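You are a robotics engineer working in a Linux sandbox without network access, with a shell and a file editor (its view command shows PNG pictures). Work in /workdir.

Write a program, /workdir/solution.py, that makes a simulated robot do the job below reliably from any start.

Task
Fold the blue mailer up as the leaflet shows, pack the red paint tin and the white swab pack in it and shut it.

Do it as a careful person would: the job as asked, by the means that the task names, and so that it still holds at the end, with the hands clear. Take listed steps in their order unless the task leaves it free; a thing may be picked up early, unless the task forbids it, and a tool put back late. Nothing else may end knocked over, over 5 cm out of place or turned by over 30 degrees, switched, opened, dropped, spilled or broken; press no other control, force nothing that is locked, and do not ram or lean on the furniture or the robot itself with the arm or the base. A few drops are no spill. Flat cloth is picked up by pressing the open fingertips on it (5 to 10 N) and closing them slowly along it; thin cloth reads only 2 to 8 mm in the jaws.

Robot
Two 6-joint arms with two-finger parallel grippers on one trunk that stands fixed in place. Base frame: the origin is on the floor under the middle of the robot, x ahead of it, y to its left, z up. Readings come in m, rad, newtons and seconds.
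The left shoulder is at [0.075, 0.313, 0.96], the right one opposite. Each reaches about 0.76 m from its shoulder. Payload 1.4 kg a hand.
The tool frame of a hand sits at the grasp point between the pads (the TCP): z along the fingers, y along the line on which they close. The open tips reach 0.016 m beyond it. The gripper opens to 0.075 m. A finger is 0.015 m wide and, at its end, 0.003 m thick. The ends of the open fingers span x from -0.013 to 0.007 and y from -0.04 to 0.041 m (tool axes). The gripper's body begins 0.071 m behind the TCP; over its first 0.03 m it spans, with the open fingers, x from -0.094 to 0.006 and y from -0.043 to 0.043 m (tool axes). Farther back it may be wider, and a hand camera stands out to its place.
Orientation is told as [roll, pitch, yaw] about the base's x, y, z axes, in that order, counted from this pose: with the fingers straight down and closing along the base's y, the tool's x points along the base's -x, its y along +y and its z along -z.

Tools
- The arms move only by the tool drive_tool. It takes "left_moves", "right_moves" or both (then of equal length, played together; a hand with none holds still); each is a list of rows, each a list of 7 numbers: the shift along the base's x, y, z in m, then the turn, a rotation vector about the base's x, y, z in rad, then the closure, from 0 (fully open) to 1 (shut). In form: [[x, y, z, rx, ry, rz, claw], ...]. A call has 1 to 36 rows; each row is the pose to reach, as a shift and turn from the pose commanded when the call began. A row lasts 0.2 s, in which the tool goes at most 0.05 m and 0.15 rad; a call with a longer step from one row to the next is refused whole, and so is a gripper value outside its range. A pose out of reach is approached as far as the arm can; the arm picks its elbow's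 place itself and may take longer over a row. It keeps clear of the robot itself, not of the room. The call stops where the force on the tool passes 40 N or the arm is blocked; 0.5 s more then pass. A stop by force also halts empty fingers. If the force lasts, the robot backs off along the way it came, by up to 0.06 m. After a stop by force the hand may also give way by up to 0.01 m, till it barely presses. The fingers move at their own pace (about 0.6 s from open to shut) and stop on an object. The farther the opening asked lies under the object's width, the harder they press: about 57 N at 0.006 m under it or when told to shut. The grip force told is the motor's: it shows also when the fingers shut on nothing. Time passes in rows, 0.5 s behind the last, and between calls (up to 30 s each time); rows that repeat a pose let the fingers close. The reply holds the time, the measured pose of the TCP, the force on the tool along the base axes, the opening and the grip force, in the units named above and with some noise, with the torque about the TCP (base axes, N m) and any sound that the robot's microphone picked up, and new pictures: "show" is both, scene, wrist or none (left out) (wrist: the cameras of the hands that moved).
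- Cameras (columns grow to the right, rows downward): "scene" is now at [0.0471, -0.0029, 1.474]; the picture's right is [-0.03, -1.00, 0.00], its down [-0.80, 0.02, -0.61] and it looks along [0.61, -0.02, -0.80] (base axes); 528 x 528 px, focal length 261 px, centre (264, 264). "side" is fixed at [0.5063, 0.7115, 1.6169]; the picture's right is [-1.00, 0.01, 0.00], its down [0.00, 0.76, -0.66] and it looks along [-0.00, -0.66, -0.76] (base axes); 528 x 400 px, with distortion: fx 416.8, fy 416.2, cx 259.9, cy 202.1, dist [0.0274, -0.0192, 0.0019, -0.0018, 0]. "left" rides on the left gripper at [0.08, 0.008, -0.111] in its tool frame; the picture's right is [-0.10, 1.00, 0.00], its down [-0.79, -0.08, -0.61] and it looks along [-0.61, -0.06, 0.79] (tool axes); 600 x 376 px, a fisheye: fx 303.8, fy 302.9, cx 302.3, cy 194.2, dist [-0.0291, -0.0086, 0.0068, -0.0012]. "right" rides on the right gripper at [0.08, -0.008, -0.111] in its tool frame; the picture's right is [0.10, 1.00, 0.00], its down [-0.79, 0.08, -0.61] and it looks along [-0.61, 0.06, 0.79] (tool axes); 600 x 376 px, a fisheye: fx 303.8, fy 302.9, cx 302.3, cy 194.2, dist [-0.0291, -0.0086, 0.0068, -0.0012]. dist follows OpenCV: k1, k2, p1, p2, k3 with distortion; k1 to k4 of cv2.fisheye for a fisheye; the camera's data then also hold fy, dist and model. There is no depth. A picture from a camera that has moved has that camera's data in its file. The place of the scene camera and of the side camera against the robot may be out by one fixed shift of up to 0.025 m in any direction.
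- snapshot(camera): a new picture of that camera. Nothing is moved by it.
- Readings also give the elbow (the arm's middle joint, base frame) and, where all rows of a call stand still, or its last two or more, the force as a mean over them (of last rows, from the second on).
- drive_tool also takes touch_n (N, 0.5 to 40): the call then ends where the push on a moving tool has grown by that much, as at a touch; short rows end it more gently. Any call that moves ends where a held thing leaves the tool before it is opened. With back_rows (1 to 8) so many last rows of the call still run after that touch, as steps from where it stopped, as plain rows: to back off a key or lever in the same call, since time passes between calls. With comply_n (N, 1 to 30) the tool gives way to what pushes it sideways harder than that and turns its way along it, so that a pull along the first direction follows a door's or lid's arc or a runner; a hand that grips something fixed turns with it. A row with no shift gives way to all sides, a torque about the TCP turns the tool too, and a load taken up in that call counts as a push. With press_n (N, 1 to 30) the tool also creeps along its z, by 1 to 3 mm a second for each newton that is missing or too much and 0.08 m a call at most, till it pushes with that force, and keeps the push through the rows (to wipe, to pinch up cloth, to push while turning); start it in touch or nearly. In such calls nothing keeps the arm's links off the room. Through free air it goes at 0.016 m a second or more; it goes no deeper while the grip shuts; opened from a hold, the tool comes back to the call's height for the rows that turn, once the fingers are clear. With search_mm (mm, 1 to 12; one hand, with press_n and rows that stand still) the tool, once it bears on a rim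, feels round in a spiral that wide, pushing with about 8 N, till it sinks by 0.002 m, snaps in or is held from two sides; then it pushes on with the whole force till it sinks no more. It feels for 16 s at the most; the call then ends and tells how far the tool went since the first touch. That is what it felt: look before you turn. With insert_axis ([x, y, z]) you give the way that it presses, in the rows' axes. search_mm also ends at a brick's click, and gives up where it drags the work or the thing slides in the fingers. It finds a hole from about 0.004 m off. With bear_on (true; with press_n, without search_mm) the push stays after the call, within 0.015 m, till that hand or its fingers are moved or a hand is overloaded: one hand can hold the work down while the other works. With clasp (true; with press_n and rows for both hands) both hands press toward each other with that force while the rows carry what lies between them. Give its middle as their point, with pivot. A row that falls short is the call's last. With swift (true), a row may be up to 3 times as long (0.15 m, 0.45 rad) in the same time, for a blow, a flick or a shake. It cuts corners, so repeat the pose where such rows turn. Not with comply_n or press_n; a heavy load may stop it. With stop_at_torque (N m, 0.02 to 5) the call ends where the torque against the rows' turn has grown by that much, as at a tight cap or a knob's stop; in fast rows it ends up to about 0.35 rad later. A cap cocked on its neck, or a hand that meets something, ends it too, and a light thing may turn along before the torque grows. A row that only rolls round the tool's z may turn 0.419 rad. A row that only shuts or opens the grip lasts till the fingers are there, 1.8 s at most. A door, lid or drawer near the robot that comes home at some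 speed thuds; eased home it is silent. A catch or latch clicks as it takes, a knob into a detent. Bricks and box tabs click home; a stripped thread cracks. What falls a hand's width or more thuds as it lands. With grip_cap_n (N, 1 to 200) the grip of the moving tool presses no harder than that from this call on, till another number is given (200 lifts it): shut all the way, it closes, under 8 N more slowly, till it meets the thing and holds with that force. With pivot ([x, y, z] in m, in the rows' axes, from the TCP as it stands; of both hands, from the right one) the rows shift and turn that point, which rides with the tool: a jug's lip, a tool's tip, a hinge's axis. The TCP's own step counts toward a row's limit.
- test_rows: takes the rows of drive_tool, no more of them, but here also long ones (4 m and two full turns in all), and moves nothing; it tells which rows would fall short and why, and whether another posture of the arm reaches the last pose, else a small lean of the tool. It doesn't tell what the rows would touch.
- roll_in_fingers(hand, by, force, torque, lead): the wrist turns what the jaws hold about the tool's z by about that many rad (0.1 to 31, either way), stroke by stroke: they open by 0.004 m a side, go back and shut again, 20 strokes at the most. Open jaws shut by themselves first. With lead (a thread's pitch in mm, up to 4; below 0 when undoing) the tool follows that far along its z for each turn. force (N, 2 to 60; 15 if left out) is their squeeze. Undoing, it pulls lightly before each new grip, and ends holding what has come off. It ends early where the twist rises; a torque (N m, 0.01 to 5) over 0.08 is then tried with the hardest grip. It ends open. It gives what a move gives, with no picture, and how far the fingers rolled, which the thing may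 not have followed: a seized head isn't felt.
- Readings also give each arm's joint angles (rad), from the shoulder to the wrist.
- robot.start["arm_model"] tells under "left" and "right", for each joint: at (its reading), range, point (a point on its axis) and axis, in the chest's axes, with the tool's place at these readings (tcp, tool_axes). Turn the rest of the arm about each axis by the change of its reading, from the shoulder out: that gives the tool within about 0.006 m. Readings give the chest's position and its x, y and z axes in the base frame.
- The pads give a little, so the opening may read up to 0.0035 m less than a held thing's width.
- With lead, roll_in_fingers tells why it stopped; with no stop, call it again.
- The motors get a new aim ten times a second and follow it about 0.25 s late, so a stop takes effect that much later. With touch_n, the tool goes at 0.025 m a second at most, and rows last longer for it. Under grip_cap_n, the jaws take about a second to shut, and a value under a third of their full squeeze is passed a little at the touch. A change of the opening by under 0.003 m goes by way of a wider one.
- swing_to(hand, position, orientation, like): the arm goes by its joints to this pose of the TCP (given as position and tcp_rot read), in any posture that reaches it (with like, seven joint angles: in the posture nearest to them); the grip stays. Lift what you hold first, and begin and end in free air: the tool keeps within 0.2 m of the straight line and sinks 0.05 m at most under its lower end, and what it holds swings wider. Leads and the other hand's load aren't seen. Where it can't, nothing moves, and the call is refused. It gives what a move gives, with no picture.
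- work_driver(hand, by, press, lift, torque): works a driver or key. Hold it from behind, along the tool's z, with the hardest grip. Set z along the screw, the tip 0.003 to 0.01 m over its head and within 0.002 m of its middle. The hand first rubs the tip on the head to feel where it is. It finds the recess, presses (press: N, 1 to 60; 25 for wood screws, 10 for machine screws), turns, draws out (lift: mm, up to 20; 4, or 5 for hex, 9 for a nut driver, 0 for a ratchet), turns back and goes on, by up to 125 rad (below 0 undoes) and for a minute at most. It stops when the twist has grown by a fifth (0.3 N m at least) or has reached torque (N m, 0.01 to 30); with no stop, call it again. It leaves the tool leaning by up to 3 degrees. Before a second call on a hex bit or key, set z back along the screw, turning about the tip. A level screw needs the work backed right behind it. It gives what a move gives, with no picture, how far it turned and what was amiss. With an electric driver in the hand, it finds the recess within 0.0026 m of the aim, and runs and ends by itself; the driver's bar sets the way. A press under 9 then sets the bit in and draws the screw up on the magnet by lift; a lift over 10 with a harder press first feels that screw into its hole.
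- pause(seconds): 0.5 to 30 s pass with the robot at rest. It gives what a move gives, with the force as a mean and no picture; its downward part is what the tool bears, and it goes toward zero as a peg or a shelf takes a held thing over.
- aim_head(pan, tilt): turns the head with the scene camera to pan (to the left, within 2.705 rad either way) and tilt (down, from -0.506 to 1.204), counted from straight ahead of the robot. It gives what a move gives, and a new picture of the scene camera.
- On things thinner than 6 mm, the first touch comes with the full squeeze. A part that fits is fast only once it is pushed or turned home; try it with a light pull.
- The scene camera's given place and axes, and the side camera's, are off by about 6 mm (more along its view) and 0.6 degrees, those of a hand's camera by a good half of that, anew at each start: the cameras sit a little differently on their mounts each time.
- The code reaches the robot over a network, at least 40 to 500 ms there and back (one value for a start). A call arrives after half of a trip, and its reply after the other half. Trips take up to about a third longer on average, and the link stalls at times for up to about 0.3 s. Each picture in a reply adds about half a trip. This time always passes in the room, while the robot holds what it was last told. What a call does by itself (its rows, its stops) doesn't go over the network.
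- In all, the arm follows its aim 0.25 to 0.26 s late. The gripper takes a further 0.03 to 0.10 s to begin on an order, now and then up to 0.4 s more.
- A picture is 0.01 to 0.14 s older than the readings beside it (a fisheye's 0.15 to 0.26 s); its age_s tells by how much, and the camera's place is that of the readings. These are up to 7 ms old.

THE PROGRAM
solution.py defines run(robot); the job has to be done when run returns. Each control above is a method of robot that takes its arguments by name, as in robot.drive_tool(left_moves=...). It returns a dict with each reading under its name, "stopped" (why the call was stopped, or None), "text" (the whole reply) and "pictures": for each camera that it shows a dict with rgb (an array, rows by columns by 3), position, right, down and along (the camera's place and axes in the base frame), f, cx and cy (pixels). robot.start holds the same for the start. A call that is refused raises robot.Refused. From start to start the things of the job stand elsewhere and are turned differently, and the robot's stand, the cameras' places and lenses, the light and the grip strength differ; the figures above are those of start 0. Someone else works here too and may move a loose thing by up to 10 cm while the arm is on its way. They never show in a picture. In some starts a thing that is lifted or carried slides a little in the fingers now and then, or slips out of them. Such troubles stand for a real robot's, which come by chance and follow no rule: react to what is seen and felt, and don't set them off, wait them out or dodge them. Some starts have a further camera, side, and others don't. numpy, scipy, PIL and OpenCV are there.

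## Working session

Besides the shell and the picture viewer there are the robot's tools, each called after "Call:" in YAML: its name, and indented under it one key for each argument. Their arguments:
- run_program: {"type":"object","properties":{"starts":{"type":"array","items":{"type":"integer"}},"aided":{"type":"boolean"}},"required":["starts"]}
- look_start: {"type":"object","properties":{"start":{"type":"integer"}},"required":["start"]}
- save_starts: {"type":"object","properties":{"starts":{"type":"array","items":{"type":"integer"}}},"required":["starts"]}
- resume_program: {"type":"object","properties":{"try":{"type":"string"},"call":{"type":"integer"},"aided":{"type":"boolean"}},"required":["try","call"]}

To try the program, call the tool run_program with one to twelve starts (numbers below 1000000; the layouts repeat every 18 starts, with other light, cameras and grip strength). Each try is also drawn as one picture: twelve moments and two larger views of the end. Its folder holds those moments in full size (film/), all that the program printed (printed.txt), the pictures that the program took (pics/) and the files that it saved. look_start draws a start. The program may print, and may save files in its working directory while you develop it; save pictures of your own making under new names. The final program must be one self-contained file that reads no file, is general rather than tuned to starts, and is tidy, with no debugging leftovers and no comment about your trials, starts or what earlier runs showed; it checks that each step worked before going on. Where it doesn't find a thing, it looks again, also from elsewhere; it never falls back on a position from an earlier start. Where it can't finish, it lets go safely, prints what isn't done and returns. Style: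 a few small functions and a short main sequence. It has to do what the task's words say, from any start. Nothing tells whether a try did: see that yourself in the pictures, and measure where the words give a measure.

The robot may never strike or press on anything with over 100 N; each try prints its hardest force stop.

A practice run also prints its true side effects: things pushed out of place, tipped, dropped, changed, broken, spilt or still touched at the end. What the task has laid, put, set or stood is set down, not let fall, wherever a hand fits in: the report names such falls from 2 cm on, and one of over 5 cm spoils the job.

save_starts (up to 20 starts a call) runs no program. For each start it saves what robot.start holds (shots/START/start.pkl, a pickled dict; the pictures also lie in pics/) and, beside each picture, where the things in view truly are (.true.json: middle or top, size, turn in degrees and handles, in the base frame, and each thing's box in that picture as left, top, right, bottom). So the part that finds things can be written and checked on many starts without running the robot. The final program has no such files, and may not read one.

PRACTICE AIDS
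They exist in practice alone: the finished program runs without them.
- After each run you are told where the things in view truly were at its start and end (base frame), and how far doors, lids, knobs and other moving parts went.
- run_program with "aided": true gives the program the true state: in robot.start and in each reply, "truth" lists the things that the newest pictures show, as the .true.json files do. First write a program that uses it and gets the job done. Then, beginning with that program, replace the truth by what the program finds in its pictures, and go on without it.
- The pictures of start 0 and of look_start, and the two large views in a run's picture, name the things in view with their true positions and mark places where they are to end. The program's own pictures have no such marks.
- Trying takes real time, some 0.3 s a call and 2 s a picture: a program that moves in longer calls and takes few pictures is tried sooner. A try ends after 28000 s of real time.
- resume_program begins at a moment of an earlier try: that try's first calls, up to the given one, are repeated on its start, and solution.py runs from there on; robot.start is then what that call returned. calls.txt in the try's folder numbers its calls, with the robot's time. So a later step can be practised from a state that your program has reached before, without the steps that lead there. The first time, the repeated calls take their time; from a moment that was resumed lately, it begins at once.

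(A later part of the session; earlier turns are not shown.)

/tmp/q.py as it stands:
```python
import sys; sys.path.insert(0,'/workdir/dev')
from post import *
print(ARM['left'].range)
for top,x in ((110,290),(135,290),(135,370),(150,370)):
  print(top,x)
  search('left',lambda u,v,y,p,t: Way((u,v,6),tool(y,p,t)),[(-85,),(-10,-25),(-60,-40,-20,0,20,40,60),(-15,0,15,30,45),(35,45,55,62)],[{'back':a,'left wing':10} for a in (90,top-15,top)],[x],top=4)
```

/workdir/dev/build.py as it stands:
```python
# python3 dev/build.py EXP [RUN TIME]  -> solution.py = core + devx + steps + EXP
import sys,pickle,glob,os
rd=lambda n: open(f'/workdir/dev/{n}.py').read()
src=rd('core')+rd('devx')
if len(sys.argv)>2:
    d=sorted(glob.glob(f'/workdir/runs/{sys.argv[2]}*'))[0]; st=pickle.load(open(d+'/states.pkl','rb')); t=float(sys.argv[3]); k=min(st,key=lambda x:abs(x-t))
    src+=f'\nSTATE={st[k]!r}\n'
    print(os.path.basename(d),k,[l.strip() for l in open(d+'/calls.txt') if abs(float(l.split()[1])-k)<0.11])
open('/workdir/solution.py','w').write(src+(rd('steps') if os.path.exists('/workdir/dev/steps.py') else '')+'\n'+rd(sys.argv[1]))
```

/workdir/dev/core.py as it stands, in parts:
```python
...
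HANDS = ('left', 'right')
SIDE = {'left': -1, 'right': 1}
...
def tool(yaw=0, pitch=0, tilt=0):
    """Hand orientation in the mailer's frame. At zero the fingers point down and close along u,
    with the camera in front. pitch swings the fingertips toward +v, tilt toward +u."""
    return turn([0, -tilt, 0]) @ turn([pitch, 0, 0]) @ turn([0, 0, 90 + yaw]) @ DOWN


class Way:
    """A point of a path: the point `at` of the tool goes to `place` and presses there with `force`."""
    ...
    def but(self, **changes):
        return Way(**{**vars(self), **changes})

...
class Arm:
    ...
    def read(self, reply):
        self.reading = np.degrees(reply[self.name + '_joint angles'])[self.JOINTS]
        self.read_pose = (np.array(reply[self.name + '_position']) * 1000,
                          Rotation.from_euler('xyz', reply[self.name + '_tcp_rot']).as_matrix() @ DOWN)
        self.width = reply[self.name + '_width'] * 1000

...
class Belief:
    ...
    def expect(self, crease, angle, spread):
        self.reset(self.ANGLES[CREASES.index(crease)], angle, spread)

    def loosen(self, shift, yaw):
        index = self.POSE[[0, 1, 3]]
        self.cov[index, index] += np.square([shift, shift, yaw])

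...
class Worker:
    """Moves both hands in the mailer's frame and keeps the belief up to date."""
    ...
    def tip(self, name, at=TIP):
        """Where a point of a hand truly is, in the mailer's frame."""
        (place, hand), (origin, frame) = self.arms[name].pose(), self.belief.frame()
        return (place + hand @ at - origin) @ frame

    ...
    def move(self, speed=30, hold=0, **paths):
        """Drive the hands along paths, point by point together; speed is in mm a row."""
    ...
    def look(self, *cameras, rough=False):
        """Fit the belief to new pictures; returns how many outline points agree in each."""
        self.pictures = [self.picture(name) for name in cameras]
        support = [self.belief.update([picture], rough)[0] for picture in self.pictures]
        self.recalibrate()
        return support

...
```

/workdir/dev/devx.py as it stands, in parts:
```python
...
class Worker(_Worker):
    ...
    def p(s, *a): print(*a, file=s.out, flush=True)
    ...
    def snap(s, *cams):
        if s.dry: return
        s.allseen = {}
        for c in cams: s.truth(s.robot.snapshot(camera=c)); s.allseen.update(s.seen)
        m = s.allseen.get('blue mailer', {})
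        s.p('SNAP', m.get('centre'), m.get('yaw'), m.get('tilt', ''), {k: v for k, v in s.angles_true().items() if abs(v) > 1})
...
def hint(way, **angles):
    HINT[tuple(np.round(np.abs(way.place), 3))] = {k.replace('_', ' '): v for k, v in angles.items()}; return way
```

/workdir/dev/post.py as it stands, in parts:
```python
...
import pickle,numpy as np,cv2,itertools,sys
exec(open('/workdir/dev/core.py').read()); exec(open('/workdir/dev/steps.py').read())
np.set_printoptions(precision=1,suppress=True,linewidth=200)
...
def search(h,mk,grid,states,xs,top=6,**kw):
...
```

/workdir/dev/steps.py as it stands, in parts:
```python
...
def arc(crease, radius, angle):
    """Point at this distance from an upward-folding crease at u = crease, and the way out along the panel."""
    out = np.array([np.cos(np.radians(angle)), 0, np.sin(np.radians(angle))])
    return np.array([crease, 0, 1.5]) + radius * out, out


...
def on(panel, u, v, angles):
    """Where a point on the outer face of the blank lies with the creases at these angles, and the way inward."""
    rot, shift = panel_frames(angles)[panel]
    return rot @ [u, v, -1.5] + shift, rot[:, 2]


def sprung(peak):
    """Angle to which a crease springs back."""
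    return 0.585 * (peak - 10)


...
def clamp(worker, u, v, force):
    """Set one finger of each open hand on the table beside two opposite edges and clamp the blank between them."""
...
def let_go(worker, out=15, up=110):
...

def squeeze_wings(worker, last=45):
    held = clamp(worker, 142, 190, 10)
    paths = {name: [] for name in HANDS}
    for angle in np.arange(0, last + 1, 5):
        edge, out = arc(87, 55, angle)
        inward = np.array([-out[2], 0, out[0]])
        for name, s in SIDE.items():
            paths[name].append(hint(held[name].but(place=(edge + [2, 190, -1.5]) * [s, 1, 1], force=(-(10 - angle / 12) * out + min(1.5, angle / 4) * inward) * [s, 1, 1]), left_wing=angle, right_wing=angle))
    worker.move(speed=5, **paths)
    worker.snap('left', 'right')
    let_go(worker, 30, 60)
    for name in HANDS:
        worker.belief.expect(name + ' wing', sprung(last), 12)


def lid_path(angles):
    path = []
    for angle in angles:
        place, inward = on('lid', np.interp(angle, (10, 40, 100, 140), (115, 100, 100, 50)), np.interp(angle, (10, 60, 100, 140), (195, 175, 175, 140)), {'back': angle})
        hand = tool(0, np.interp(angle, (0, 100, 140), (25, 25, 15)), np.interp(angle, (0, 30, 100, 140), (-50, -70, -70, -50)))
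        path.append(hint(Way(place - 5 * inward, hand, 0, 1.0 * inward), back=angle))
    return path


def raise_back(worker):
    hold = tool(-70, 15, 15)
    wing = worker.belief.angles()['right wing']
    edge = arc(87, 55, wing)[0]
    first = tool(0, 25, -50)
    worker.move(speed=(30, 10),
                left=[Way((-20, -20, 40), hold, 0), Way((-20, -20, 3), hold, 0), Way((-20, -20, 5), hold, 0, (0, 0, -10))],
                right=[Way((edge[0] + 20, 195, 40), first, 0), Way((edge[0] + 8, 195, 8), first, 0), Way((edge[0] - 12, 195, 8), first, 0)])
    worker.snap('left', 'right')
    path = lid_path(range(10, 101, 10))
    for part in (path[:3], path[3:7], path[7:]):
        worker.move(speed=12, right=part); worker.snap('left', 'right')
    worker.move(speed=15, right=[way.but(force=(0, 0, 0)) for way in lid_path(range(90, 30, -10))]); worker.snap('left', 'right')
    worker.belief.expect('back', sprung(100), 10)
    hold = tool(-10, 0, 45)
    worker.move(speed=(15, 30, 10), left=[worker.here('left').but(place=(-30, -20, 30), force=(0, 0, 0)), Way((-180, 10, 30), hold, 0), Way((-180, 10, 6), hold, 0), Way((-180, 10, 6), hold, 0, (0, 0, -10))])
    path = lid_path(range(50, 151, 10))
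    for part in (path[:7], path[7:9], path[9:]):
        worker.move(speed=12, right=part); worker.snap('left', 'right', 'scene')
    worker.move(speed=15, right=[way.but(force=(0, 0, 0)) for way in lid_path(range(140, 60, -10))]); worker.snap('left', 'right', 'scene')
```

Call:
resume_program:
  try: "031_start10"
  call: 43
  aided: true

```text
start 10: the program ran to its end; ended at 99 s after 26 calls; force stops 1, the hardest at 40 N; side effects: kit box is still touched; picture: runs/032_start10/film.png
truly, at the start (base frame, m): blue mailer middle [0.344, -0.004, 0.741], turned -76.0 degrees; red paint tin middle [0.382, 0.308, 0.749], turned 156.0 degrees; blue mailer inside top [0.348, -0.003, 0.743], turned -76.0 degrees; white swab pack middle [0.27, -0.332, 0.75], turned -10.0 degrees; blue mailer right wall top middle [0.385, -0.166, 0.741], turned to 0.0 degrees (shut 90.0, open 0.0); blue mailer right inner wall middle [0.394, -0.2, 0.741], turned to 0.0 degrees (shut 90.0, open 0.0); blue mailer right outer wall middle [0.376, -0.131, 0.741], turned to -0.0 degrees (shut 90.0, open 0.0); blue mailer right front ear middle [0.287, -0.144, 0.741], turned to -0.0 degrees (shut 90.0, open 0.0); blue mailer right back ear middle [0.461, -0.1, 0.741], turned to 0.0 degrees (shut 90.0, open 0.0); blue mailer left front ear middle [0.227, 0.091, 0.741], turned to -0.0 degrees (shut 90.0, open 0.0); blue mailer left outer wall middle [0.312, 0.123, 0.741], turned to -0.0 degrees (shut 90.0, open 0.0); blue mailer left wall top middle [0.303, 0.157, 0.741], turned to 0.0 degrees (shut 90.0, open 0.0); blue mailer front wall middle [0.256, -0.027, 0.741], turned to 0.0 degrees (shut 90.0, open 0.0); blue mailer left inner wall middle [0.294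, 0.192, 0.741], turned to 0.0 degrees (shut 90.0, open 0.0); blue mailer left back ear middle [0.402, 0.135, 0.741], turned to 0.0 degrees (shut 90.0, open 0.0); blue mailer back wall middle [0.433, 0.018, 0.741], turned to -0.0 degrees (shut 90.0, open 0.0)
truly, at the end (base frame, m): blue mailer middle [0.278, 0.015, 0.741], turned -88.0 degrees; red paint tin middle [0.382, 0.308, 0.749], turned 156.0 degrees; blue mailer inside top [0.282, 0.015, 0.743], turned -88.0 degrees; white swab pack middle [0.27, -0.332, 0.75], turned -10.0 degrees; blue mailer left outer wall middle [0.274, 0.146, 0.742], turned to 0.3 degrees (shut 90.0, open 0.0); blue mailer right lid wing middle [0.464, -0.09, 0.745], turned to 8.5 degrees (shut 90.0, open 0.0); blue mailer left wall top middle [0.273, 0.182, 0.742], turned to 0.0 degrees (shut 90.0, open 0.0); blue mailer right back ear middle [0.372, -0.103, 0.742], turned to 0.3 degrees (shut 90.0, open 0.0); blue mailer left front ear middle [0.184, 0.133, 0.742], turned to 0.5 degrees (shut 90.0, open 0.0); blue mailer left back ear middle [0.364, 0.139, 0.742], turned to 0.1 degrees (shut 90.0, open 0.0); blue mailer left inner wall middle [0.271, 0.217, 0.742], turned to 0.0 degrees (shut 90.0, open 0.0); blue mailer front wall middle [0.187, 0.012, 0.742], turned to 0.0 degrees (shut 90.0, open 0.0); blue mailer back wall middle [0.37, 0.018, 0.742], turned to 0.1 degrees (shut 90.0, open 0.0); blue mailer lid middle [0.46, 0.021, 0.742], turned to -0.1 degrees (shut 90.0, open 0.0); blue mailer right outer wall middle [0.282, -0.116, 0.742], turned to 0.0 degrees (shut 90.0, open 0.0); blue mailer right wall top middle [0.284, -0.152, 0.742], turned to -0.0 degrees (shut 90.0, open 0.0)
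truly, parts that move: blue mailer right wall top turns from 90 (shut) to 0 (open) degrees: 0 at the start, 0 to 0 on the way, -0 at the end; blue mailer right inner wall turns from 90 (shut) to 0 (open) degrees: 0 at the start, 0 to 0 on the way, -0 at the end; blue mailer right outer wall turns from 90 (shut) to 0 (open) degrees: -0 at the start, -0 to -0 on the way, 0 at the end; blue mailer right front ear turns from 90 (shut) to 0 (open) degrees: -0 at the start, -0 to 0.7 on the way, 0.7 at the end; blue mailer right back ear turns from 90 (shut) to 0 (open) degrees: 0 at the start, 0 to 0.3 on the way, 0.3 at the end; blue mailer left front ear turns from 90 (shut) to 0 (open) degrees: -0 at the start, -0 to 0.5 on the way, 0.5 at the end; blue mailer left outer wall turns from 90 (shut) to 0 (open) degrees: -0 at the start, -0 to 0.3 on the way, 0.3 at the end; blue mailer left wall top turns from 90 (shut) to 0 (open) degrees: 0 at the start, 0 to 0.1 on the way, 0 at the end
```

```bash
cd /workdir; cat $(ls -d runs/* | tail -1)/out.txt | cut -c1-260; python3 dev/mon.py last 4 0.7 right@-8: scene@-6,-4,-2,-1
```

```text
LOOK ('left', 'right') [96, 96] [285.8  10.1 740.  -89.6] true [0.278, 0.011, 0.742] -90.0 lw=11/12.7 rw=6/6.5
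t=71.4 l at [-79.7  -2.2   6.4] err [ 0.3 -2.3  0.4] F [  2.2   0.9 -21.6] w0.0 
t=71.4 r at [156.  189.9  -2.5] err [ 0.  -0.3 -2.5] F [ 0.6  2.5 -2.5] w0.0 
SNAP [0.279, 0.009, 0.741] -90.0 0 {'right wing': 6.5}
t=75.0 r at [144.5 196.2   5.8] err [0. 0. 0.] F [ 0.5  0.5 -0.7] w0.0 
   >> stopped in row 6 (right hand): the force on the tool passed its limit at 40 N (the readings are from after the stop); the commanded pose is now the measured one []
SNAP [0.278, 0.014, 0.742] -88.0 0 {'right wing': 8.5, 'left wing': 12.7}
t=78.8 r at [113.6 184.7  37.8] err [ 3.6 -0.7 -2.9] F [ 0.4 -2.7  2.5] w0.0 
SNAP [0.278, 0.015, 0.742] -88.0 0 {'right wing': 8.5}
t=81.9 r at [103.2 156.2  72. ] err [ 3.2 -2.1 -4.3] F [-0.1 -1.8  1.8] w0.0 
SNAP [0.278, 0.015, 0.741] -88.0 0 {'right wing': 8.5}
t=85.2 r at [103.2 119.   93.9] err [ 3.2 -3.7 -4.9] F [ 0.  -2.6  3. ] w0.0 
SNAP [0.278, 0.015, 0.741] -88.0 0 {'right wing': 8.5}
t=88.5 r at [102.3  81.7 109.2] err [ 2.3 -3.9 -5.5] F [-0.2 -2.1  2.9] w0.0 
SNAP [0.278, 0.015, 0.741] -88.0 0 {'right wing': 8.5}
t=91.7 r at [103.5  41.1 110.1] err [ 3.5 -4.3 -6.8] F [ 0.3 -1.5  3.8] w0.0 
SNAP [0.278, 0.015, 0.741] -88.0 0 {}
t=97.0 r at [111.  175.2  54.6] err [ 6.   2.  -5.4] F [ 1.   2.5 -1.9] w0.0 
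SNAP [0.278, 0.015, 0.741] -88.0 0 {'right wing': 8.5}
```

View /workdir/pics/a.png

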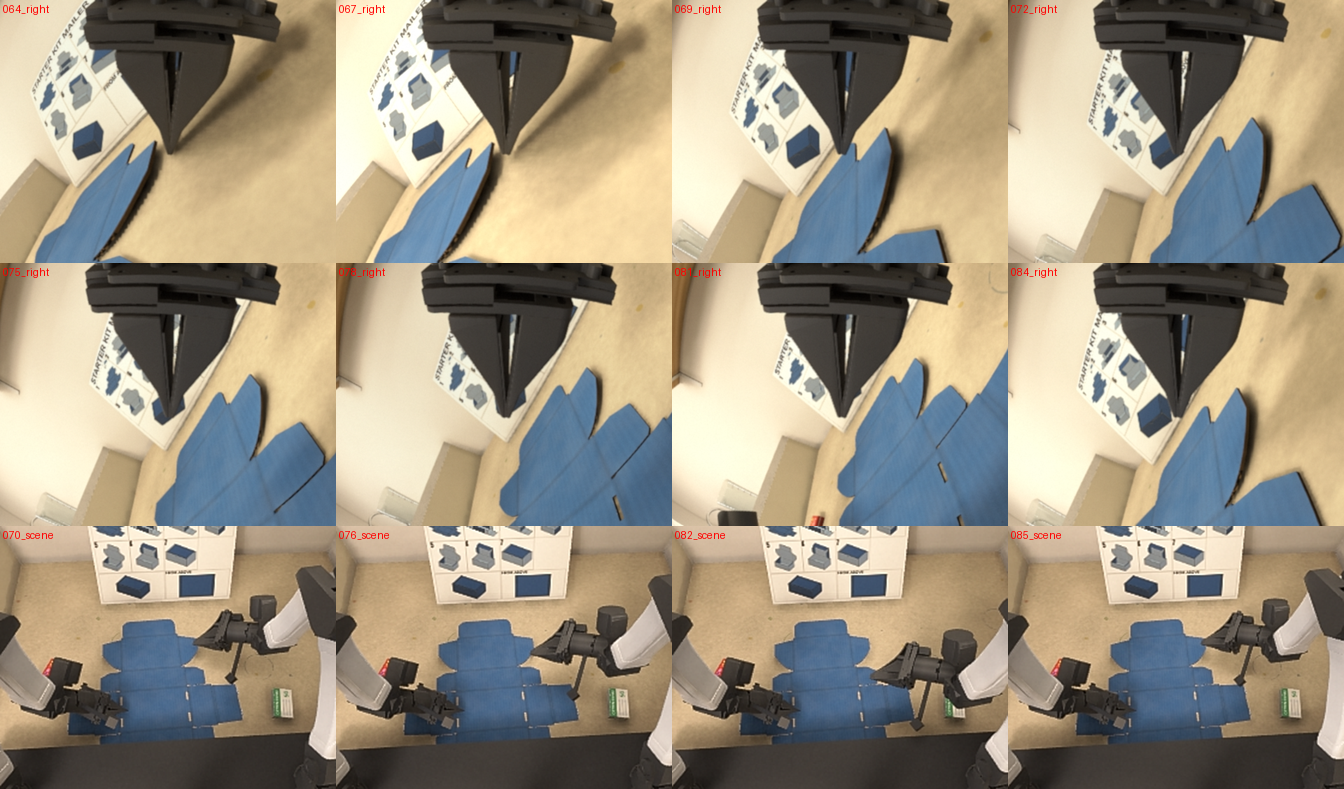

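```bash
cd /workdir
python3 - <<'E'
s=open('dev/steps.py').read()
a=s.index('def squeeze_wings'); b=s.index('def lid_path')
new='''def squeeze_wings(worker, enough=40):
    held = clamp(worker, 142, 197, 11)
    floor = {name: worker.tip(name, way.at)[2] for name, way in held.items()}
    for _ in range(9):
        now = {name: np.degrees(np.arcsin(np.clip((worker.tip(name, way.at)[2] - floor[name]) / 55, 0, 1))) for name, way in held.items()}
        worker.p('NOW', np.array(list(now.values())))
        if min(now.values()) > enough:
            break
        paths = {}
        for name, s in SIDE.items():
            target = min(now[name], min(now.values()) + 3) + 15
            edge, out = arc(87, 55, target)[0], arc(87, 55, (now[name] + target) / 2)[1]
            force = -11 * out + min(4, 1 + target / 10) * np.array([-out[2], 0, out[0]])
            paths[name] = [held[name].but(place=(edge + [2, 197, floor[name] - 1.5]) * [s, 1, 1], force=force * [s, 1, 1])]
        worker.move(speed=4, **paths)
        worker.snap('scene')
    let_go(worker, 30, 60)
    for name in HANDS:
        worker.belief.expect(name + ' wing', sprung(now[name]), 8)


'''
open('dev/steps.py','w').write(s[:a]+new+s[b:])
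E
cat > dev/e9.py <<'E'
def run(robot):
    w=Worker(robot); B=w.belief
    squeeze_wings(w)
    B.loosen(10,2); w.look('left','right',rough=True)
    hold = tool(60, 10, 33)
    first = tool(0, 25, -50); at=(6,-3,16)
    w.move(speed=(30, 10, 4),
                left=[Way((-80, 0, 60), hold, 0), Way((-80, 0, 10), hold, 0), Way((-80, 0, 5), hold, 0), Way((-80, 0, 6), hold, 0, (0, 0, -14))],
                right=[Way((156, 190, 40), first, 0, at=at), Way((152, 190, 10), first, 0, at=at), Way((150, 190, 3), first, 0, at=at)])
    w.move(speed=5, right=[Way((125, 190, 3), first, 0, at=at)])
    w.snap('scene', 'right')
    path = lid_path(range(10, 101, 10))
    for part in (path[:2], path[2:4], path[4:6], path[6:8], path[8:]):
        w.move(speed=12, right=part); w.snap('right', 'scene')
    w.move(speed=15, right=[way.but(force=(0, 0, 0)) for way in lid_path(range(90, 20, -10))]); w.snap('right','scene')
E
python3 dev/build.py e9 027 32.5
```

```text
027_start10 32.5 ['16 32.5 s drive_tool']
```

Call:
resume_program:
  try: "027_start10"
  call: 19
  aided: true

```text
start 10: the program ran to its end; ended at 82 s after 31 calls; force stops 0; side effects: kit box is still touched; picture: runs/033_start10/film.png
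truly, at the start (base frame, m): blue mailer middle [0.344, -0.004, 0.741], turned -76.0 degrees; red paint tin middle [0.382, 0.308, 0.749], turned 156.0 degrees; blue mailer inside top [0.348, -0.003, 0.743], turned -76.0 degrees; white swab pack middle [0.27, -0.332, 0.75], turned -10.0 degrees; blue mailer right wall top middle [0.385, -0.166, 0.741], turned to 0.0 degrees (shut 90.0, open 0.0); blue mailer right inner wall middle [0.394, -0.2, 0.741], turned to 0.0 degrees (shut 90.0, open 0.0); blue mailer right outer wall middle [0.376, -0.131, 0.741], turned to -0.0 degrees (shut 90.0, open 0.0); blue mailer right front ear middle [0.287, -0.144, 0.741], turned to -0.0 degrees (shut 90.0, open 0.0); blue mailer right back ear middle [0.461, -0.1, 0.741], turned to 0.0 degrees (shut 90.0, open 0.0); blue mailer left front ear middle [0.227, 0.091, 0.741], turned to -0.0 degrees (shut 90.0, open 0.0); blue mailer left outer wall middle [0.312, 0.123, 0.741], turned to -0.0 degrees (shut 90.0, open 0.0); blue mailer left wall top middle [0.303, 0.157, 0.741], turned to 0.0 degrees (shut 90.0, open 0.0); blue mailer front wall middle [0.256, -0.027, 0.741], turned to 0.0 degrees (shut 90.0, open 0.0); blue mailer left inner wall middle [0.294, 0.192, 0.741], turned to 0.0 degrees (shut 90.0, open 0.0); blue mailer left back ear middle [0.402, 0.135, 0.741], turned to 0.0 degrees (shut 90.0, open 0.0); blue mailer back wall middle [0.433, 0.018, 0.741], turned to -0.0 degrees (shut 90.0, open 0.0)
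truly, at the end (base frame, m): blue mailer middle [0.285, -0.008, 0.741], turned -91.0 degrees; red paint tin middle [0.382, 0.308, 0.749], turned 156.0 degrees; blue mailer inside top [0.289, -0.008, 0.743], turned -91.0 degrees; white swab pack middle [0.27, -0.332, 0.75], turned -10.0 degrees; blue mailer left outer wall middle [0.287, 0.123, 0.742], turned to 0.0 degrees (shut 90.0, open 0.0); blue mailer right lid wing middle [0.465, -0.115, 0.759], turned to 45.5 degrees (shut 90.0, open 0.0); blue mailer left wall top middle [0.288, 0.159, 0.742], turned to -0.0 degrees (shut 90.0, open 0.0); blue mailer left front ear middle [0.197, 0.114, 0.742], turned to 0.0 degrees (shut 90.0, open 0.0); blue mailer right back ear middle [0.373, -0.131, 0.742], turned to 0.3 degrees (shut 90.0, open 0.0); blue mailer left back ear middle [0.377, 0.111, 0.742], turned to 0.1 degrees (shut 90.0, open 0.0); blue mailer left inner wall middle [0.289, 0.194, 0.742], turned to -0.0 degrees (shut 90.0, open 0.0); blue mailer front wall middle [0.194, -0.007, 0.742], turned to 0.0 degrees (shut 90.0, open 0.0); blue mailer lid middle [0.466, -0.012, 0.742], turned to 0.1 degrees (shut 90.0, open 0.0); blue mailer back wall middle [0.377, -0.01, 0.741], turned to 0.0 degrees (shut 90.0, open 0.0); blue mailer tuck flap middle [0.553, -0.013, 0.742], turned to 0.2 degrees (shut 90.0, open 0.0); blue mailer right outer wall middle [0.283, -0.139, 0.741], turned to -0.0 degrees (shut 90.0, open 0.0)
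truly, parts that move: blue mailer right wall top turns from 90 (shut) to 0 (open) degrees: 0 at the start, 0 to 0 on the way, 0 at the end; blue mailer right inner wall turns from 90 (shut) to 0 (open) degrees: 0 at the start, 0 to 0 on the way, 0 at the end; blue mailer right outer wall turns from 90 (shut) to 0 (open) degrees: -0 at the start, -0 to -0 on the way, -0 at the end; blue mailer right front ear turns from 90 (shut) to 0 (open) degrees: -0 at the start, -0 to 0.1 on the way, 0.1 at the end; blue mailer right back ear turns from 90 (shut) to 0 (open) degrees: 0 at the start, 0 to 0.3 on the way, 0.3 at the end; blue mailer left front ear turns from 90 (shut) to 0 (open) degrees: -0 at the start, -0 to -0 on the way, 0 at the end; blue mailer left outer wall turns from 90 (shut) to 0 (open) degrees: -0 at the start, -0 to -0 on the way, 0 at the end; blue mailer left wall top turns from 90 (shut) to 0 (open) degrees: 0 at the start, 0 to 0 on the way, -0 at the end
```

```bash
cd /workdir; cat $(ls -d runs/* | tail -1)/out.txt | cut -c1-260; python3 dev/mon.py last 4 0.7 right@-7: scene@-5:
```

```text
t=38.1 l at [-151.5  195.8   -1. ] err [-1.5 -1.1 -1. ] F [-2.6 -3.6 -4.1] w45.9 
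t=38.1 r at [151.3 197.1   2. ] err [ 1.3 -0.1  2. ] F [ 0.2  1.7 -5.6] w45.9 
t=39.9 l at [-133.3  187.1   -1.3] err [10.8 -9.6 -1.2] F [10.1 -1.9 -3. ] w46.9 
t=39.9 r at [142.8 194.5   2.1] err [-1.  -2.9  1.9] F [-14.4   4.4  -2.9] w47.1 
SPAN -7.946812787266367
NOW [0. 0.]
t=41.9 l at [-136.2  183.6   13.7] err [  6.1 -13.    0.9] F [11.5 -0.7  1.2] w46.9 
t=41.9 r at [135.2 189.8  20.5] err [-6.6 -7.7  3.8] F [-11.3  -3.5  -1.8] w47.0 
SNAP [0.283, 0.004, 0.742] -89.0 0 {'left wing': 15.5, 'right wing': 21.4}
NOW [15.8 19.5]
t=44.9 l at [-117.1  185.2   40.9] err [ 19.3 -11.4  14.1] F [ 5.1 -0.1 -0.8] w46.3 
t=44.9 r at [ 88.3 190.9  58. ] err [-46.1  -6.5  25. ] F [-4.1  3.8 -2.2] w46.1 
SNAP [0.284, -0.005, 0.742] -91.0 0 {'left wing': 19.7, 'right wing': 45.5}
NOW [50. 90.]
t=47.8 l at [-149.1  185.    98.3] err [-1.9 -0.1 -2.6] F [-0.5  0.1  1.9] w46.0 
t=47.8 r at [114.3 189.8 117.3] err [-3.9 -1.3 -0.9] F [-0.3  0.5  1.5] w46.0 
LOOK ('left', 'right') [103, 94] [292.2  -6.2 740.2 -90.7] true [0.284, -0.005, 0.742] -91.0 lw=19/19.7 rw=44/45.5
t=56.7 l at [-79.4  -2.7   6.5] err [ 0.6 -2.8  0.4] F [  2.4   1.9 -23. ] w0.0 
t=56.7 r at [149.9 190.5   3. ] err [-0.1  0.3 -0.1] F [-0.1  1.4 -0.6] w0.0 
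t=58.9 r at [124.7 188.1   2.2] err [-0.3 -2.1 -0.9] F [-0.7  0.4 -1.2] w0.0 
SNAP [0.285, -0.008, 0.741] -91.0 0 {'right wing': 45.4}
t=62.5 r at [110.5 184.7  39.3] err [ 0.5 -0.6 -1.3] F [-0.5 -3.9  2.1] w0.0 
SNAP [0.285, -0.008, 0.741] -91.0 0 {'right wing': 61.5, 'lid': 1.1, 'back': 2.0}
t=65.8 r at [ 97.4 154.7  77.3] err [-2.6 -3.6  1. ] F [-0.6 -2.5  2.8] w0.0 
SNAP [0.285, -0.008, 0.741] -91.0 0 {'right wing': 45.5}
t=69.0 r at [ 97.5 118.7  98.9] err [-2.5 -4.   0.1] F [-0.5 -3.4  4.2] w0.0 
SNAP [0.285, -0.008, 0.741] -91.0 0 {'right wing': 45.5}
t=72.3 r at [ 97.5  80.9 115.2] err [-2.5 -4.8  0.6] F [-0.5 -2.2  2.6] w0.0 
SNAP [0.285, -0.008, 0.741] -91.0 0 {'right wing': 45.5}
t=75.5 r at [ 98.9  38.8 114.5] err [-1.1 -6.5 -2.4] F [-1.3 -1.9  3.4] w0.0 
SNAP [0.285, -0.008, 0.741] -91.0 0 {}
t=80.7 r at [104.3 173.7  60. ] err [-0.7  0.5  0.1] F [-0.2  2.3 -1.8] w0.0 
SNAP [0.285, -0.008, 0.741] -91.0 0 {'right wing': 45.5}
```

View /workdir/pics/a.png

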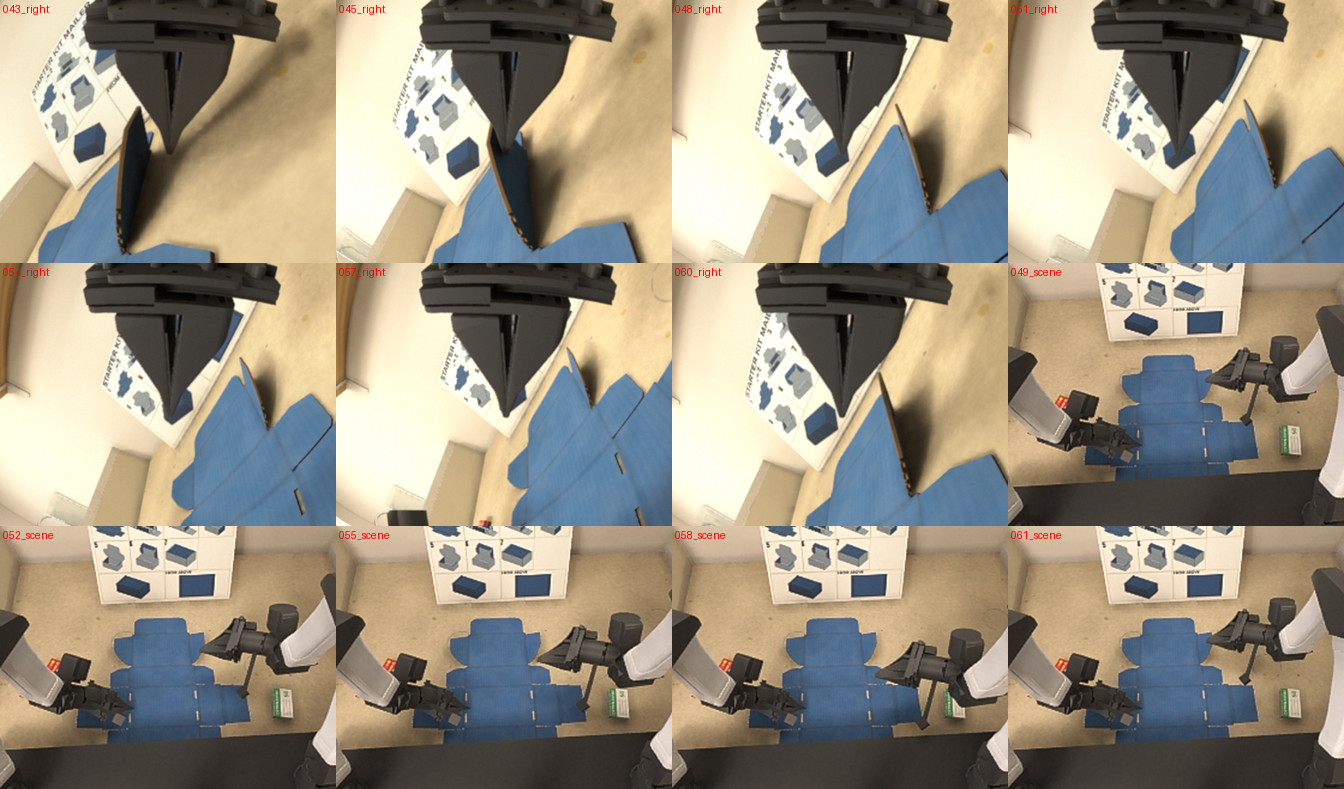

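```bash
cd /workdir
python3 - <<'E'
s=open('dev/steps.py').read()
a=s.index('def squeeze_wings'); b=s.index('def raise_back')
new='''def squeeze_wing(worker, enough=29):
    held = clamp(worker, 142, 197, 11)
    way = held['right']
    floor, angle = worker.tip('right', way.at)[2], 0
    for drive in np.arange(2.5, 5.1, 0.25):
        edge, out = arc(87, 55, angle + 12)[0], arc(87, 55, angle + 6)[1]
        force = -(11 if angle < 20 else 9.5) * out + drive * np.array([-out[2], 0, out[0]])
        worker.move(speed=4, right=[way.but(place=edge + [2, 197, floor - 1.5], force=force)], left=[held['left'].but(force=(-force[0], 0, -3))])
        angle = np.degrees(np.arcsin(np.clip((worker.tip('right', way.at)[2] - floor) / 55, 0, 1)))
        worker.p('NOW', angle); worker.snap('scene')
        if angle > enough:
            break
    let_go(worker, 30, 60)
    worker.belief.expect('right wing', sprung(angle), 8)


def lid_path(angles):
    path = []
    for angle in angles:
        place, inward = on('lid', 68, np.interp(angle, (10, 60, 100, 140), (190, 175, 170, 140)), {'back': angle})
        hand = tool(0, np.interp(angle, (0, 30, 100, 140), (20, 12, 8, 12)), np.interp(angle, (0, 20, 50, 100), (-55, -66, -66, -55)))
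        path.append(hint(Way(place - np.interp(angle, (0, 60, 100), (16, 12, 8)) * inward, hand, 0, 2.0 * inward + [-1, 0, 0]), back=angle))
    return path


'''
open('dev/steps.py','w').write(s[:a]+new+s[b:])
E
cat > dev/e9.py <<'E'
def run(robot):
    w=Worker(robot); B=w.belief
    squeeze_wing(w)
    B.loosen(10,2); w.look('left','right',rough=True)
    hold = tool(60, 10, 33)
    first = tool(0, 20, -55); at=(6,-3,16)
    w.move(speed=(30, 10, 4),
                left=[Way((-80, 0, 60), hold, 0), Way((-80, 0, 10), hold, 0), Way((-80, 0, 5), hold, 0), Way((-80, 0, 6), hold, 0, (0, 0, -12))],
                right=[Way((156, 190, 40), first, 0, at=at), Way((152, 190, 10), first, 0, at=at), Way((150, 190, 3), first, 0, at=at)])
    w.move(speed=6, right=[Way((110, 190, 3), first, 0, at=at), Way((75, 190, 4), first, 0, (-2,0,1), at=at)])
    w.snap('scene', 'right')
    path = lid_path(range(20, 101, 10))
    for part in (path[:1], path[1:3], path[3:5], path[5:7], path[7:]):
        w.move(speed=12, right=part); w.snap('right', 'scene')
    w.move(speed=15, right=[way.but(force=(0, 0, 0)) for way in lid_path(range(90, 20, -10))]); w.snap('right','scene')
E
python3 dev/build.py e9 027 32.5;  python3 dev/dry.py 10 c x=285 | sed 's/\[r [a-z]*\/right wing -\?[0-9]*\]//g' | grep '\]$\|MISS'
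```

```text
027_start10 32.5 ['16 32.5 s drive_tool']
leg 3 {'l': [-150, 197, -2], 'r': [150, 197, -2]} {} [l tip/table -3] [r tip/table -3]
leg 13 {'l': [-80, 0, 5], 'r': [150, 190, 3]} {} [l tip/base -3]
leg 17 {'r': [68, 185, 30]} {'back': 20} [r tip/lid -8]   [r finger/lid -1]
leg 18 {'r': [68, 175, 51]} {'back': 30} [r finger/lid -1]  [r tip/lid -3]
leg 25 {'r': [68, 49, 112]} {'back': 100} [r finger/lid 0]  [l body/left wing 5]
leg 28 {'r': [68, 110, 105]} {'back': 70} [r finger/lid -4]   [r tip/lid -3]
```

Call:
resume_program:
  try: "027_start10"
  call: 19
  aided: true

```text
start 10: the program ran to its end; ended at 82 s after 31 calls; force stops 0; side effects: kit box is still touched; picture: runs/034_start10/film.png
truly, at the start (base frame, m): blue mailer middle [0.344, -0.004, 0.741], turned -76.0 degrees; red paint tin middle [0.382, 0.308, 0.749], turned 156.0 degrees; blue mailer inside top [0.348, -0.003, 0.743], turned -76.0 degrees; white swab pack middle [0.27, -0.332, 0.75], turned -10.0 degrees; blue mailer right wall top middle [0.385, -0.166, 0.741], turned to 0.0 degrees (shut 90.0, open 0.0); blue mailer right inner wall middle [0.394, -0.2, 0.741], turned to 0.0 degrees (shut 90.0, open 0.0); blue mailer right outer wall middle [0.376, -0.131, 0.741], turned to -0.0 degrees (shut 90.0, open 0.0); blue mailer right front ear middle [0.287, -0.144, 0.741], turned to -0.0 degrees (shut 90.0, open 0.0); blue mailer right back ear middle [0.461, -0.1, 0.741], turned to 0.0 degrees (shut 90.0, open 0.0); blue mailer left front ear middle [0.227, 0.091, 0.741], turned to -0.0 degrees (shut 90.0, open 0.0); blue mailer left outer wall middle [0.312, 0.123, 0.741], turned to -0.0 degrees (shut 90.0, open 0.0); blue mailer left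 wall top middle [0.303, 0.157, 0.741], turned to 0.0 degrees (shut 90.0, open 0.0); blue mailer front wall middle [0.256, -0.027, 0.741], turned to 0.0 degrees (shut 90.0, open 0.0); blue mailer left inner wall middle [0.294, 0.192, 0.741], turned to 0.0 degrees (shut 90.0, open 0.0); blue mailer left back ear middle [0.402, 0.135, 0.741], turned to 0.0 degrees (shut 90.0, open 0.0); blue mailer back wall middle [0.433, 0.018, 0.741], turned to -0.0 degrees (shut 90.0, open 0.0)
truly, at the end (base frame, m): blue mailer middle [0.288, -0.007, 0.741], turned -88.0 degrees; red paint tin middle [0.382, 0.308, 0.749], turned 156.0 degrees; blue mailer inside top [0.292, -0.007, 0.743], turned -88.0 degrees; white swab pack middle [0.27, -0.332, 0.75], turned -10.0 degrees; blue mailer left outer wall middle [0.282, 0.124, 0.745], turned to 6.5 degrees (shut 90.0, open 0.0); blue mailer right lid wing middle [0.474, -0.108, 0.753], turned to 26.0 degrees (shut 90.0, open 0.0); blue mailer left wall top middle [0.28, 0.159, 0.749], turned to -0.6 degrees (shut 90.0, open 0.0); blue mailer left front ear middle [0.192, 0.11, 0.745], turned to 8.3 degrees (shut 90.0, open 0.0); blue mailer lid middle [0.469, 0.001, 0.742], turned to -0.9 degrees (shut 90.0, open 0.0); blue mailer left back ear middle [0.372, 0.118, 0.745], turned to 8.0 degrees (shut 90.0, open 0.0); blue mailer right back ear middle [0.383, -0.124, 0.742], turned to 0.0 degrees (shut 90.0, open 0.0); blue mailer left inner wall middle [0.279, 0.194, 0.753], turned to -0.4 degrees (shut 90.0, open 0.0); blue mailer back wall middle [0.379, -0.003, 0.742], turned to 0.6 degrees (shut 90.0, open 0.0); blue mailer front wall middle [0.196, -0.011, 0.742], turned to 0.0 degrees (shut 90.0, open 0.0); blue mailer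 tuck flap middle [0.555, 0.005, 0.742], turned to 0.2 degrees (shut 90.0, open 0.0); blue mailer right outer wall middle [0.293, -0.138, 0.742], turned to 0.2 degrees (shut 90.0, open 0.0)
truly, parts that move: blue mailer right wall top turns from 90 (shut) to 0 (open) degrees: 0 at the start, -0.4 to 0 on the way, -0.3 at the end; blue mailer right inner wall turns from 90 (shut) to 0 (open) degrees: 0 at the start, -0.2 to 0 on the way, -0.2 at the end; blue mailer right outer wall turns from 90 (shut) to 0 (open) degrees: -0 at the start, -3.9 to 0.2 on the way, 0.2 at the end; blue mailer right front ear turns from 90 (shut) to 0 (open) degrees: -0 at the start, -0 to -0 on the way, -0 at the end; blue mailer right back ear turns from 90 (shut) to 0 (open) degrees: 0 at the start, -0.4 to 0.3 on the way, 0 at the end; blue mailer left front ear turns from 90 (shut) to 0 (open) degrees: -0 at the start, -0 to 23.3 on the way, 8.3 at the end; blue mailer left outer wall turns from 90 (shut) to 0 (open) degrees: -0 at the start, -0 to 24.8 on the way, 6.5 at the end; blue mailer left wall top turns from 90 (shut) to 0 (open) degrees: 0 at the start, -0.6 to 0 on the way, -0.6 at the end
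```

```bash
cd /workdir; cat $(ls -d runs/* | tail -1)/out.txt | cut -c1-260; python3 dev/mon.py last 4 0.7 right@-7: scene@-5:
```

```text
t=38.1 l at [-152.2  195.    -1.5] err [-2.2 -2.  -1.5] F [-2.2 -2.1 -3.2] w45.9 
t=38.1 r at [151.3 197.1   2. ] err [1.4 0.  2. ] F [ 1.3 -1.8 -5. ] w45.9 
t=39.9 l at [-135.1  185.5   -1.6] err [  9.  -11.1  -1.5] F [12.7  3.1 -3.6] w46.9 
t=39.9 r at [140.9 194.6   2.2] err [-2.9 -2.7  2. ] F [-13.7   3.   -3.2] w47.0 
SPAN -8.022404962059682
t=41.8 r at [136.9 194.8  20.2] err [-5.6 -2.8  6.2] F [-12.1   5.4  -0.7] w46.9 
t=41.8 l at [-136.1  184.5   -1.7] err [  8.  -12.2  -1.6] F [12.7  2.6 -1.7] w47.0 
NOW 19.069195146157533
SNAP [0.287, -0.001, 0.742] -88.0 0 {'right wing': 21.5}
t=44.4 r at [124.3 196.1  42.4] err [-11.6  -1.2  11.6] F [-11.3   2.8  -5.8] w46.8 
t=44.4 l at [-136.3  184.1   -2.1] err [  7.8 -12.6  -2. ] F [10.3  2.1 -2. ] w46.9 
NOW 47.02842152037494
SNAP [0.287, -0.002, 0.742] -88.0 0 {'right wing': 46.4}
t=47.1 l at [-165.9  182.2   54.5] err [ 0.5 -1.8 -3.3] F [0.2 0.8 1.7] w46.0 
t=47.1 r at [152.8 195.5 100.8] err [-1.4 -0.8 -1.8] F [ 0.4 -0.9  1.5] w46.0 
LOOK ('left', 'right') [89, 95] [292.4  -1.1 740.4 -88.1] true [0.285, 0.0, 0.742] -89.0 rw=20/20.6
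t=55.5 l at [-80.   -1.9   6.9] err [ 0.  -1.9  0.9] F [  2.3   2.1 -19.9] w0.0 
t=55.5 r at [150.1 191.9   4.2] err [0.1 1.7 1.1] F [ 0.4  1.3 -1.9] w0.0 
t=59.1 r at [ 78.5 194.5   5.6] err [3.5 4.3 1.5] F [-3.6  0.4 -0.9] w0.0 
SNAP [0.293, -0.002, 0.742] -85.0 1 {'right wing': 52.8, 'back': 2.8}
t=62.5 r at [ 71.7 193.4  34.1] err [3.7 8.4 3.9] F [-3.  -0.4 -0. ] w0.0 
SNAP [0.293, -0.002, 0.751] -85.0 5 {'right wing': 38.9, 'left outer': 5.6, 'left front ear': 5.2, 'left back ear': 4.6, 'lid': 2.8, 'back': 8.4}
t=65.7 r at [ 72.7 167.6  64.6] err [ 4.7  5.4 -4.1] F [-2.1 -0.6  2.2] w0.0 
SNAP [0.291, 0.0, 0.766] -86.0 15 {'right wing': 29.3, 'left outer': 14.9, 'left front ear': 14.0, 'left back ear': 13.3, 'lid': 5.3, 'back': 9.6}
t=69.0 r at [ 72.7 137.2  90.8] err [ 4.7  8.3 -4.6] F [-4.2 -4.9  1.5] w0.0 
SNAP [0.287, 0.003, 0.782] -88.0 25 {'left outer': 24.8, 'right wing': 33.3, 'left front ear': 23.3, 'left back ear': 22.8, 'back': 6.1, 'lid': 2.5, 'right outer': -3.9}
t=72.3 r at [ 70.3 100.4 105.2] err [ 2.4 10.2 -6.2] F [-0.7 -1.4  0.6] w0.0 
SNAP [0.287, -0.007, 0.741] -88.0 0 {'left outer': 6.5, 'left front ear': 8.3, 'left back ear': 8.0, 'right wing': 26.0}
t=75.5 r at [ 64.6  37.3 109.4] err [ -3.3 -12.   -3.2] F [-0.8 -2.2  0.4] w0.0 
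SNAP [0.287, -0.007, 0.741] -88.0 0 {'left outer': 6.5, 'left front ear': 8.3, 'left back ear': 8.0}
t=80.7 r at [ 67.9 175.3  51.2] err [-0.1  0.1  0.5] F [ 0.4  4.1 -1.5] w0.0 
SNAP [0.288, -0.007, 0.741] -88.0 0 {'left outer': 6.5, 'right wing': 26.0, 'left front ear': 8.3, 'left back ear': 8.0}
```

View /workdir/pics/a.png

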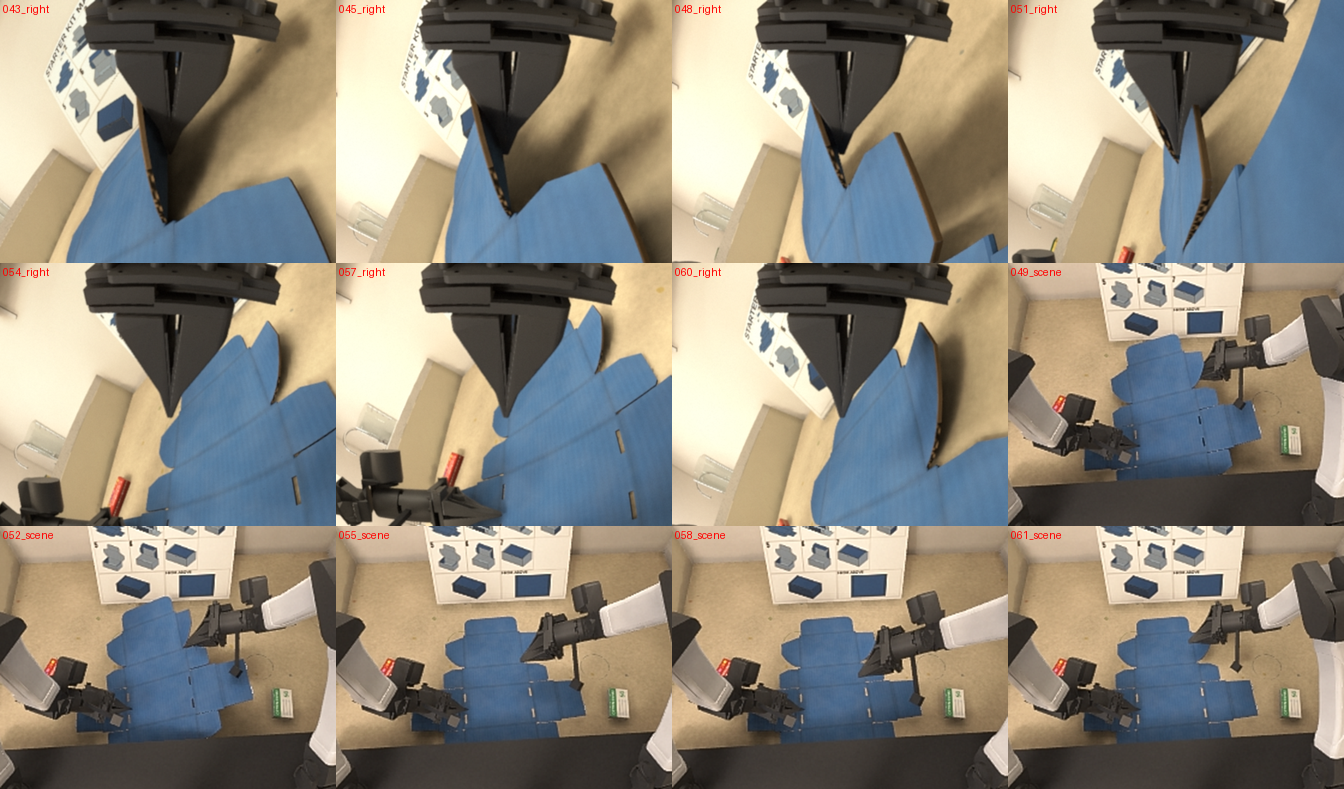

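```bash
cd /workdir
cat > /tmp/q.py <<'E'
import sys; sys.path.insert(0,'/workdir/dev')
from post import *
print('holder1')
search('left',lambda u,v,y,p,t: Way((u,v,4),tool(y,p,t),0),[(-25,),(-10,),(-90,-70,-50,70,90),(0,10,20,30),(0,15,30)],[{'back':a} for a in (90,100)],[285,385],top=4)
print('holder2')
search('left',lambda u,v,y,p,t: Way((u,v,4),tool(y,p,t),75),[(-152,),(10,),(-90,90),(0,),(10,20,30,35)],[{'back':a} for a in (90,110,130,155)],[285,385],top=4)
for a,u,l in ((100,60,165),(115,40,150),(130,20,140),(145,10,135),(160,10,135)):
  print(a); pl,inw=on('lid',u,l,{'back':a})
  search('right',lambda y,p,t: Way(pl-5*inw,tool(y,p,t)),[(-20,0,20,40,60,90),(-15,-5,5,15),(-25,-40,-55,-65)],[{'back':a,'right wing':25}],[285,385],top=3)
E
time python3 /tmp/q.py
```

```text
holder1
16 (-25, -10, -90, 10, 0) [body/lid 16] [body/right wing 24] [body/tuck 30] [body/back 39]
12 (-25, -10, -90, 10, 15) [body/lid 12] [body/tuck 27] [body/left wing 29] [body/back 35]
10 (-25, -10, -90, 10, 30) [body/lid 10] [body/left wing 19] [body/tuck 21] [body/back 28]
8 (-25, -10, -90, 20, 0) [plate 8] [body/lid 32] [body/right wing 36] [finger/base 42]
holder2
4 (-152, 10, 90, 0, 35) [cam/left wing 4] [finger/left inner 10] [finger/table 16] [body/table 21]
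-1 (-152, 10, 90, 0, 30) [cam/left wing -1] [finger/left inner 17] [finger/left back ear 19] [finger/table 23]
-26 (-152, 10, 90, 0, 20) [cam/left wing -26] [cam/lid 10] [finger/left back ear 11] [cam/tuck 22]
-28 (-152, 10, 90, 0, 10) [cam/left wing -28] [cam/lid -26] [cam/tuck -11] [finger/left back ear 2]
100
16 (0, -15, -40) [finger/lid 16] [finger/right wing 19] [body/lid 37] [body/tuck 37]
15 (20, -15, -40) [finger/lid 15] [finger/right wing 22] [body/tuck 23] [body/lid 29]
14 (0, -15, -25) [cam/tuck 14] [joint2 17] [finger/lid 18] [finger/right wing 25]
115
26 (20, -15, -40) [finger/lid 26] [cam/right wing 36] [cam/lid 42] [cam/tuck 43]
25 (40, -15, -25) [finger/lid 25] [body/tuck 35] [body/lid 36] [joint2 37]
24 (60, -15, -25) [finger/lid 24] [body/tuck 25] [body/lid 26] [body/right wing 37]
130
37 (40, -15, -25) [finger/lid 37] [cam/lid 45] [cam/tuck 45] [joint2 47]
35 (60, -15, -25) [finger/lid 35] [body/lid 49] [body/tuck 51] [joint3 53]
35 (90, -15, -25) [finger/lid 35] [body/lid 40] [body/tuck 43] [body/right wing 45]
145
45 (40, -15, -25) [finger/lid 45] [finger/back 55] [joint2 56] [plate 61]
44 (60, -15, -25) [finger/lid 44] [finger/back 54] [joint2 61] [cam/right wing 69]
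43 (20, -15, -25) [finger/lid 43] [plate 52] [finger/back 55] [joint2 55]
160
47 (60, -15, -25) [finger/lid 47] [finger/back 50] [plate 70] [joint2 72]
47 (90, -15, -25) [finger/lid 47] [finger/back 51] [cam/right back ear 74] [body/lid 76]
46 (40, -15, -25) [finger/lid 46] [plate 50] [finger/back 51] [joint2 67]
real	0m6.054s
user	0m5.862s
sys	0m0.153s
```

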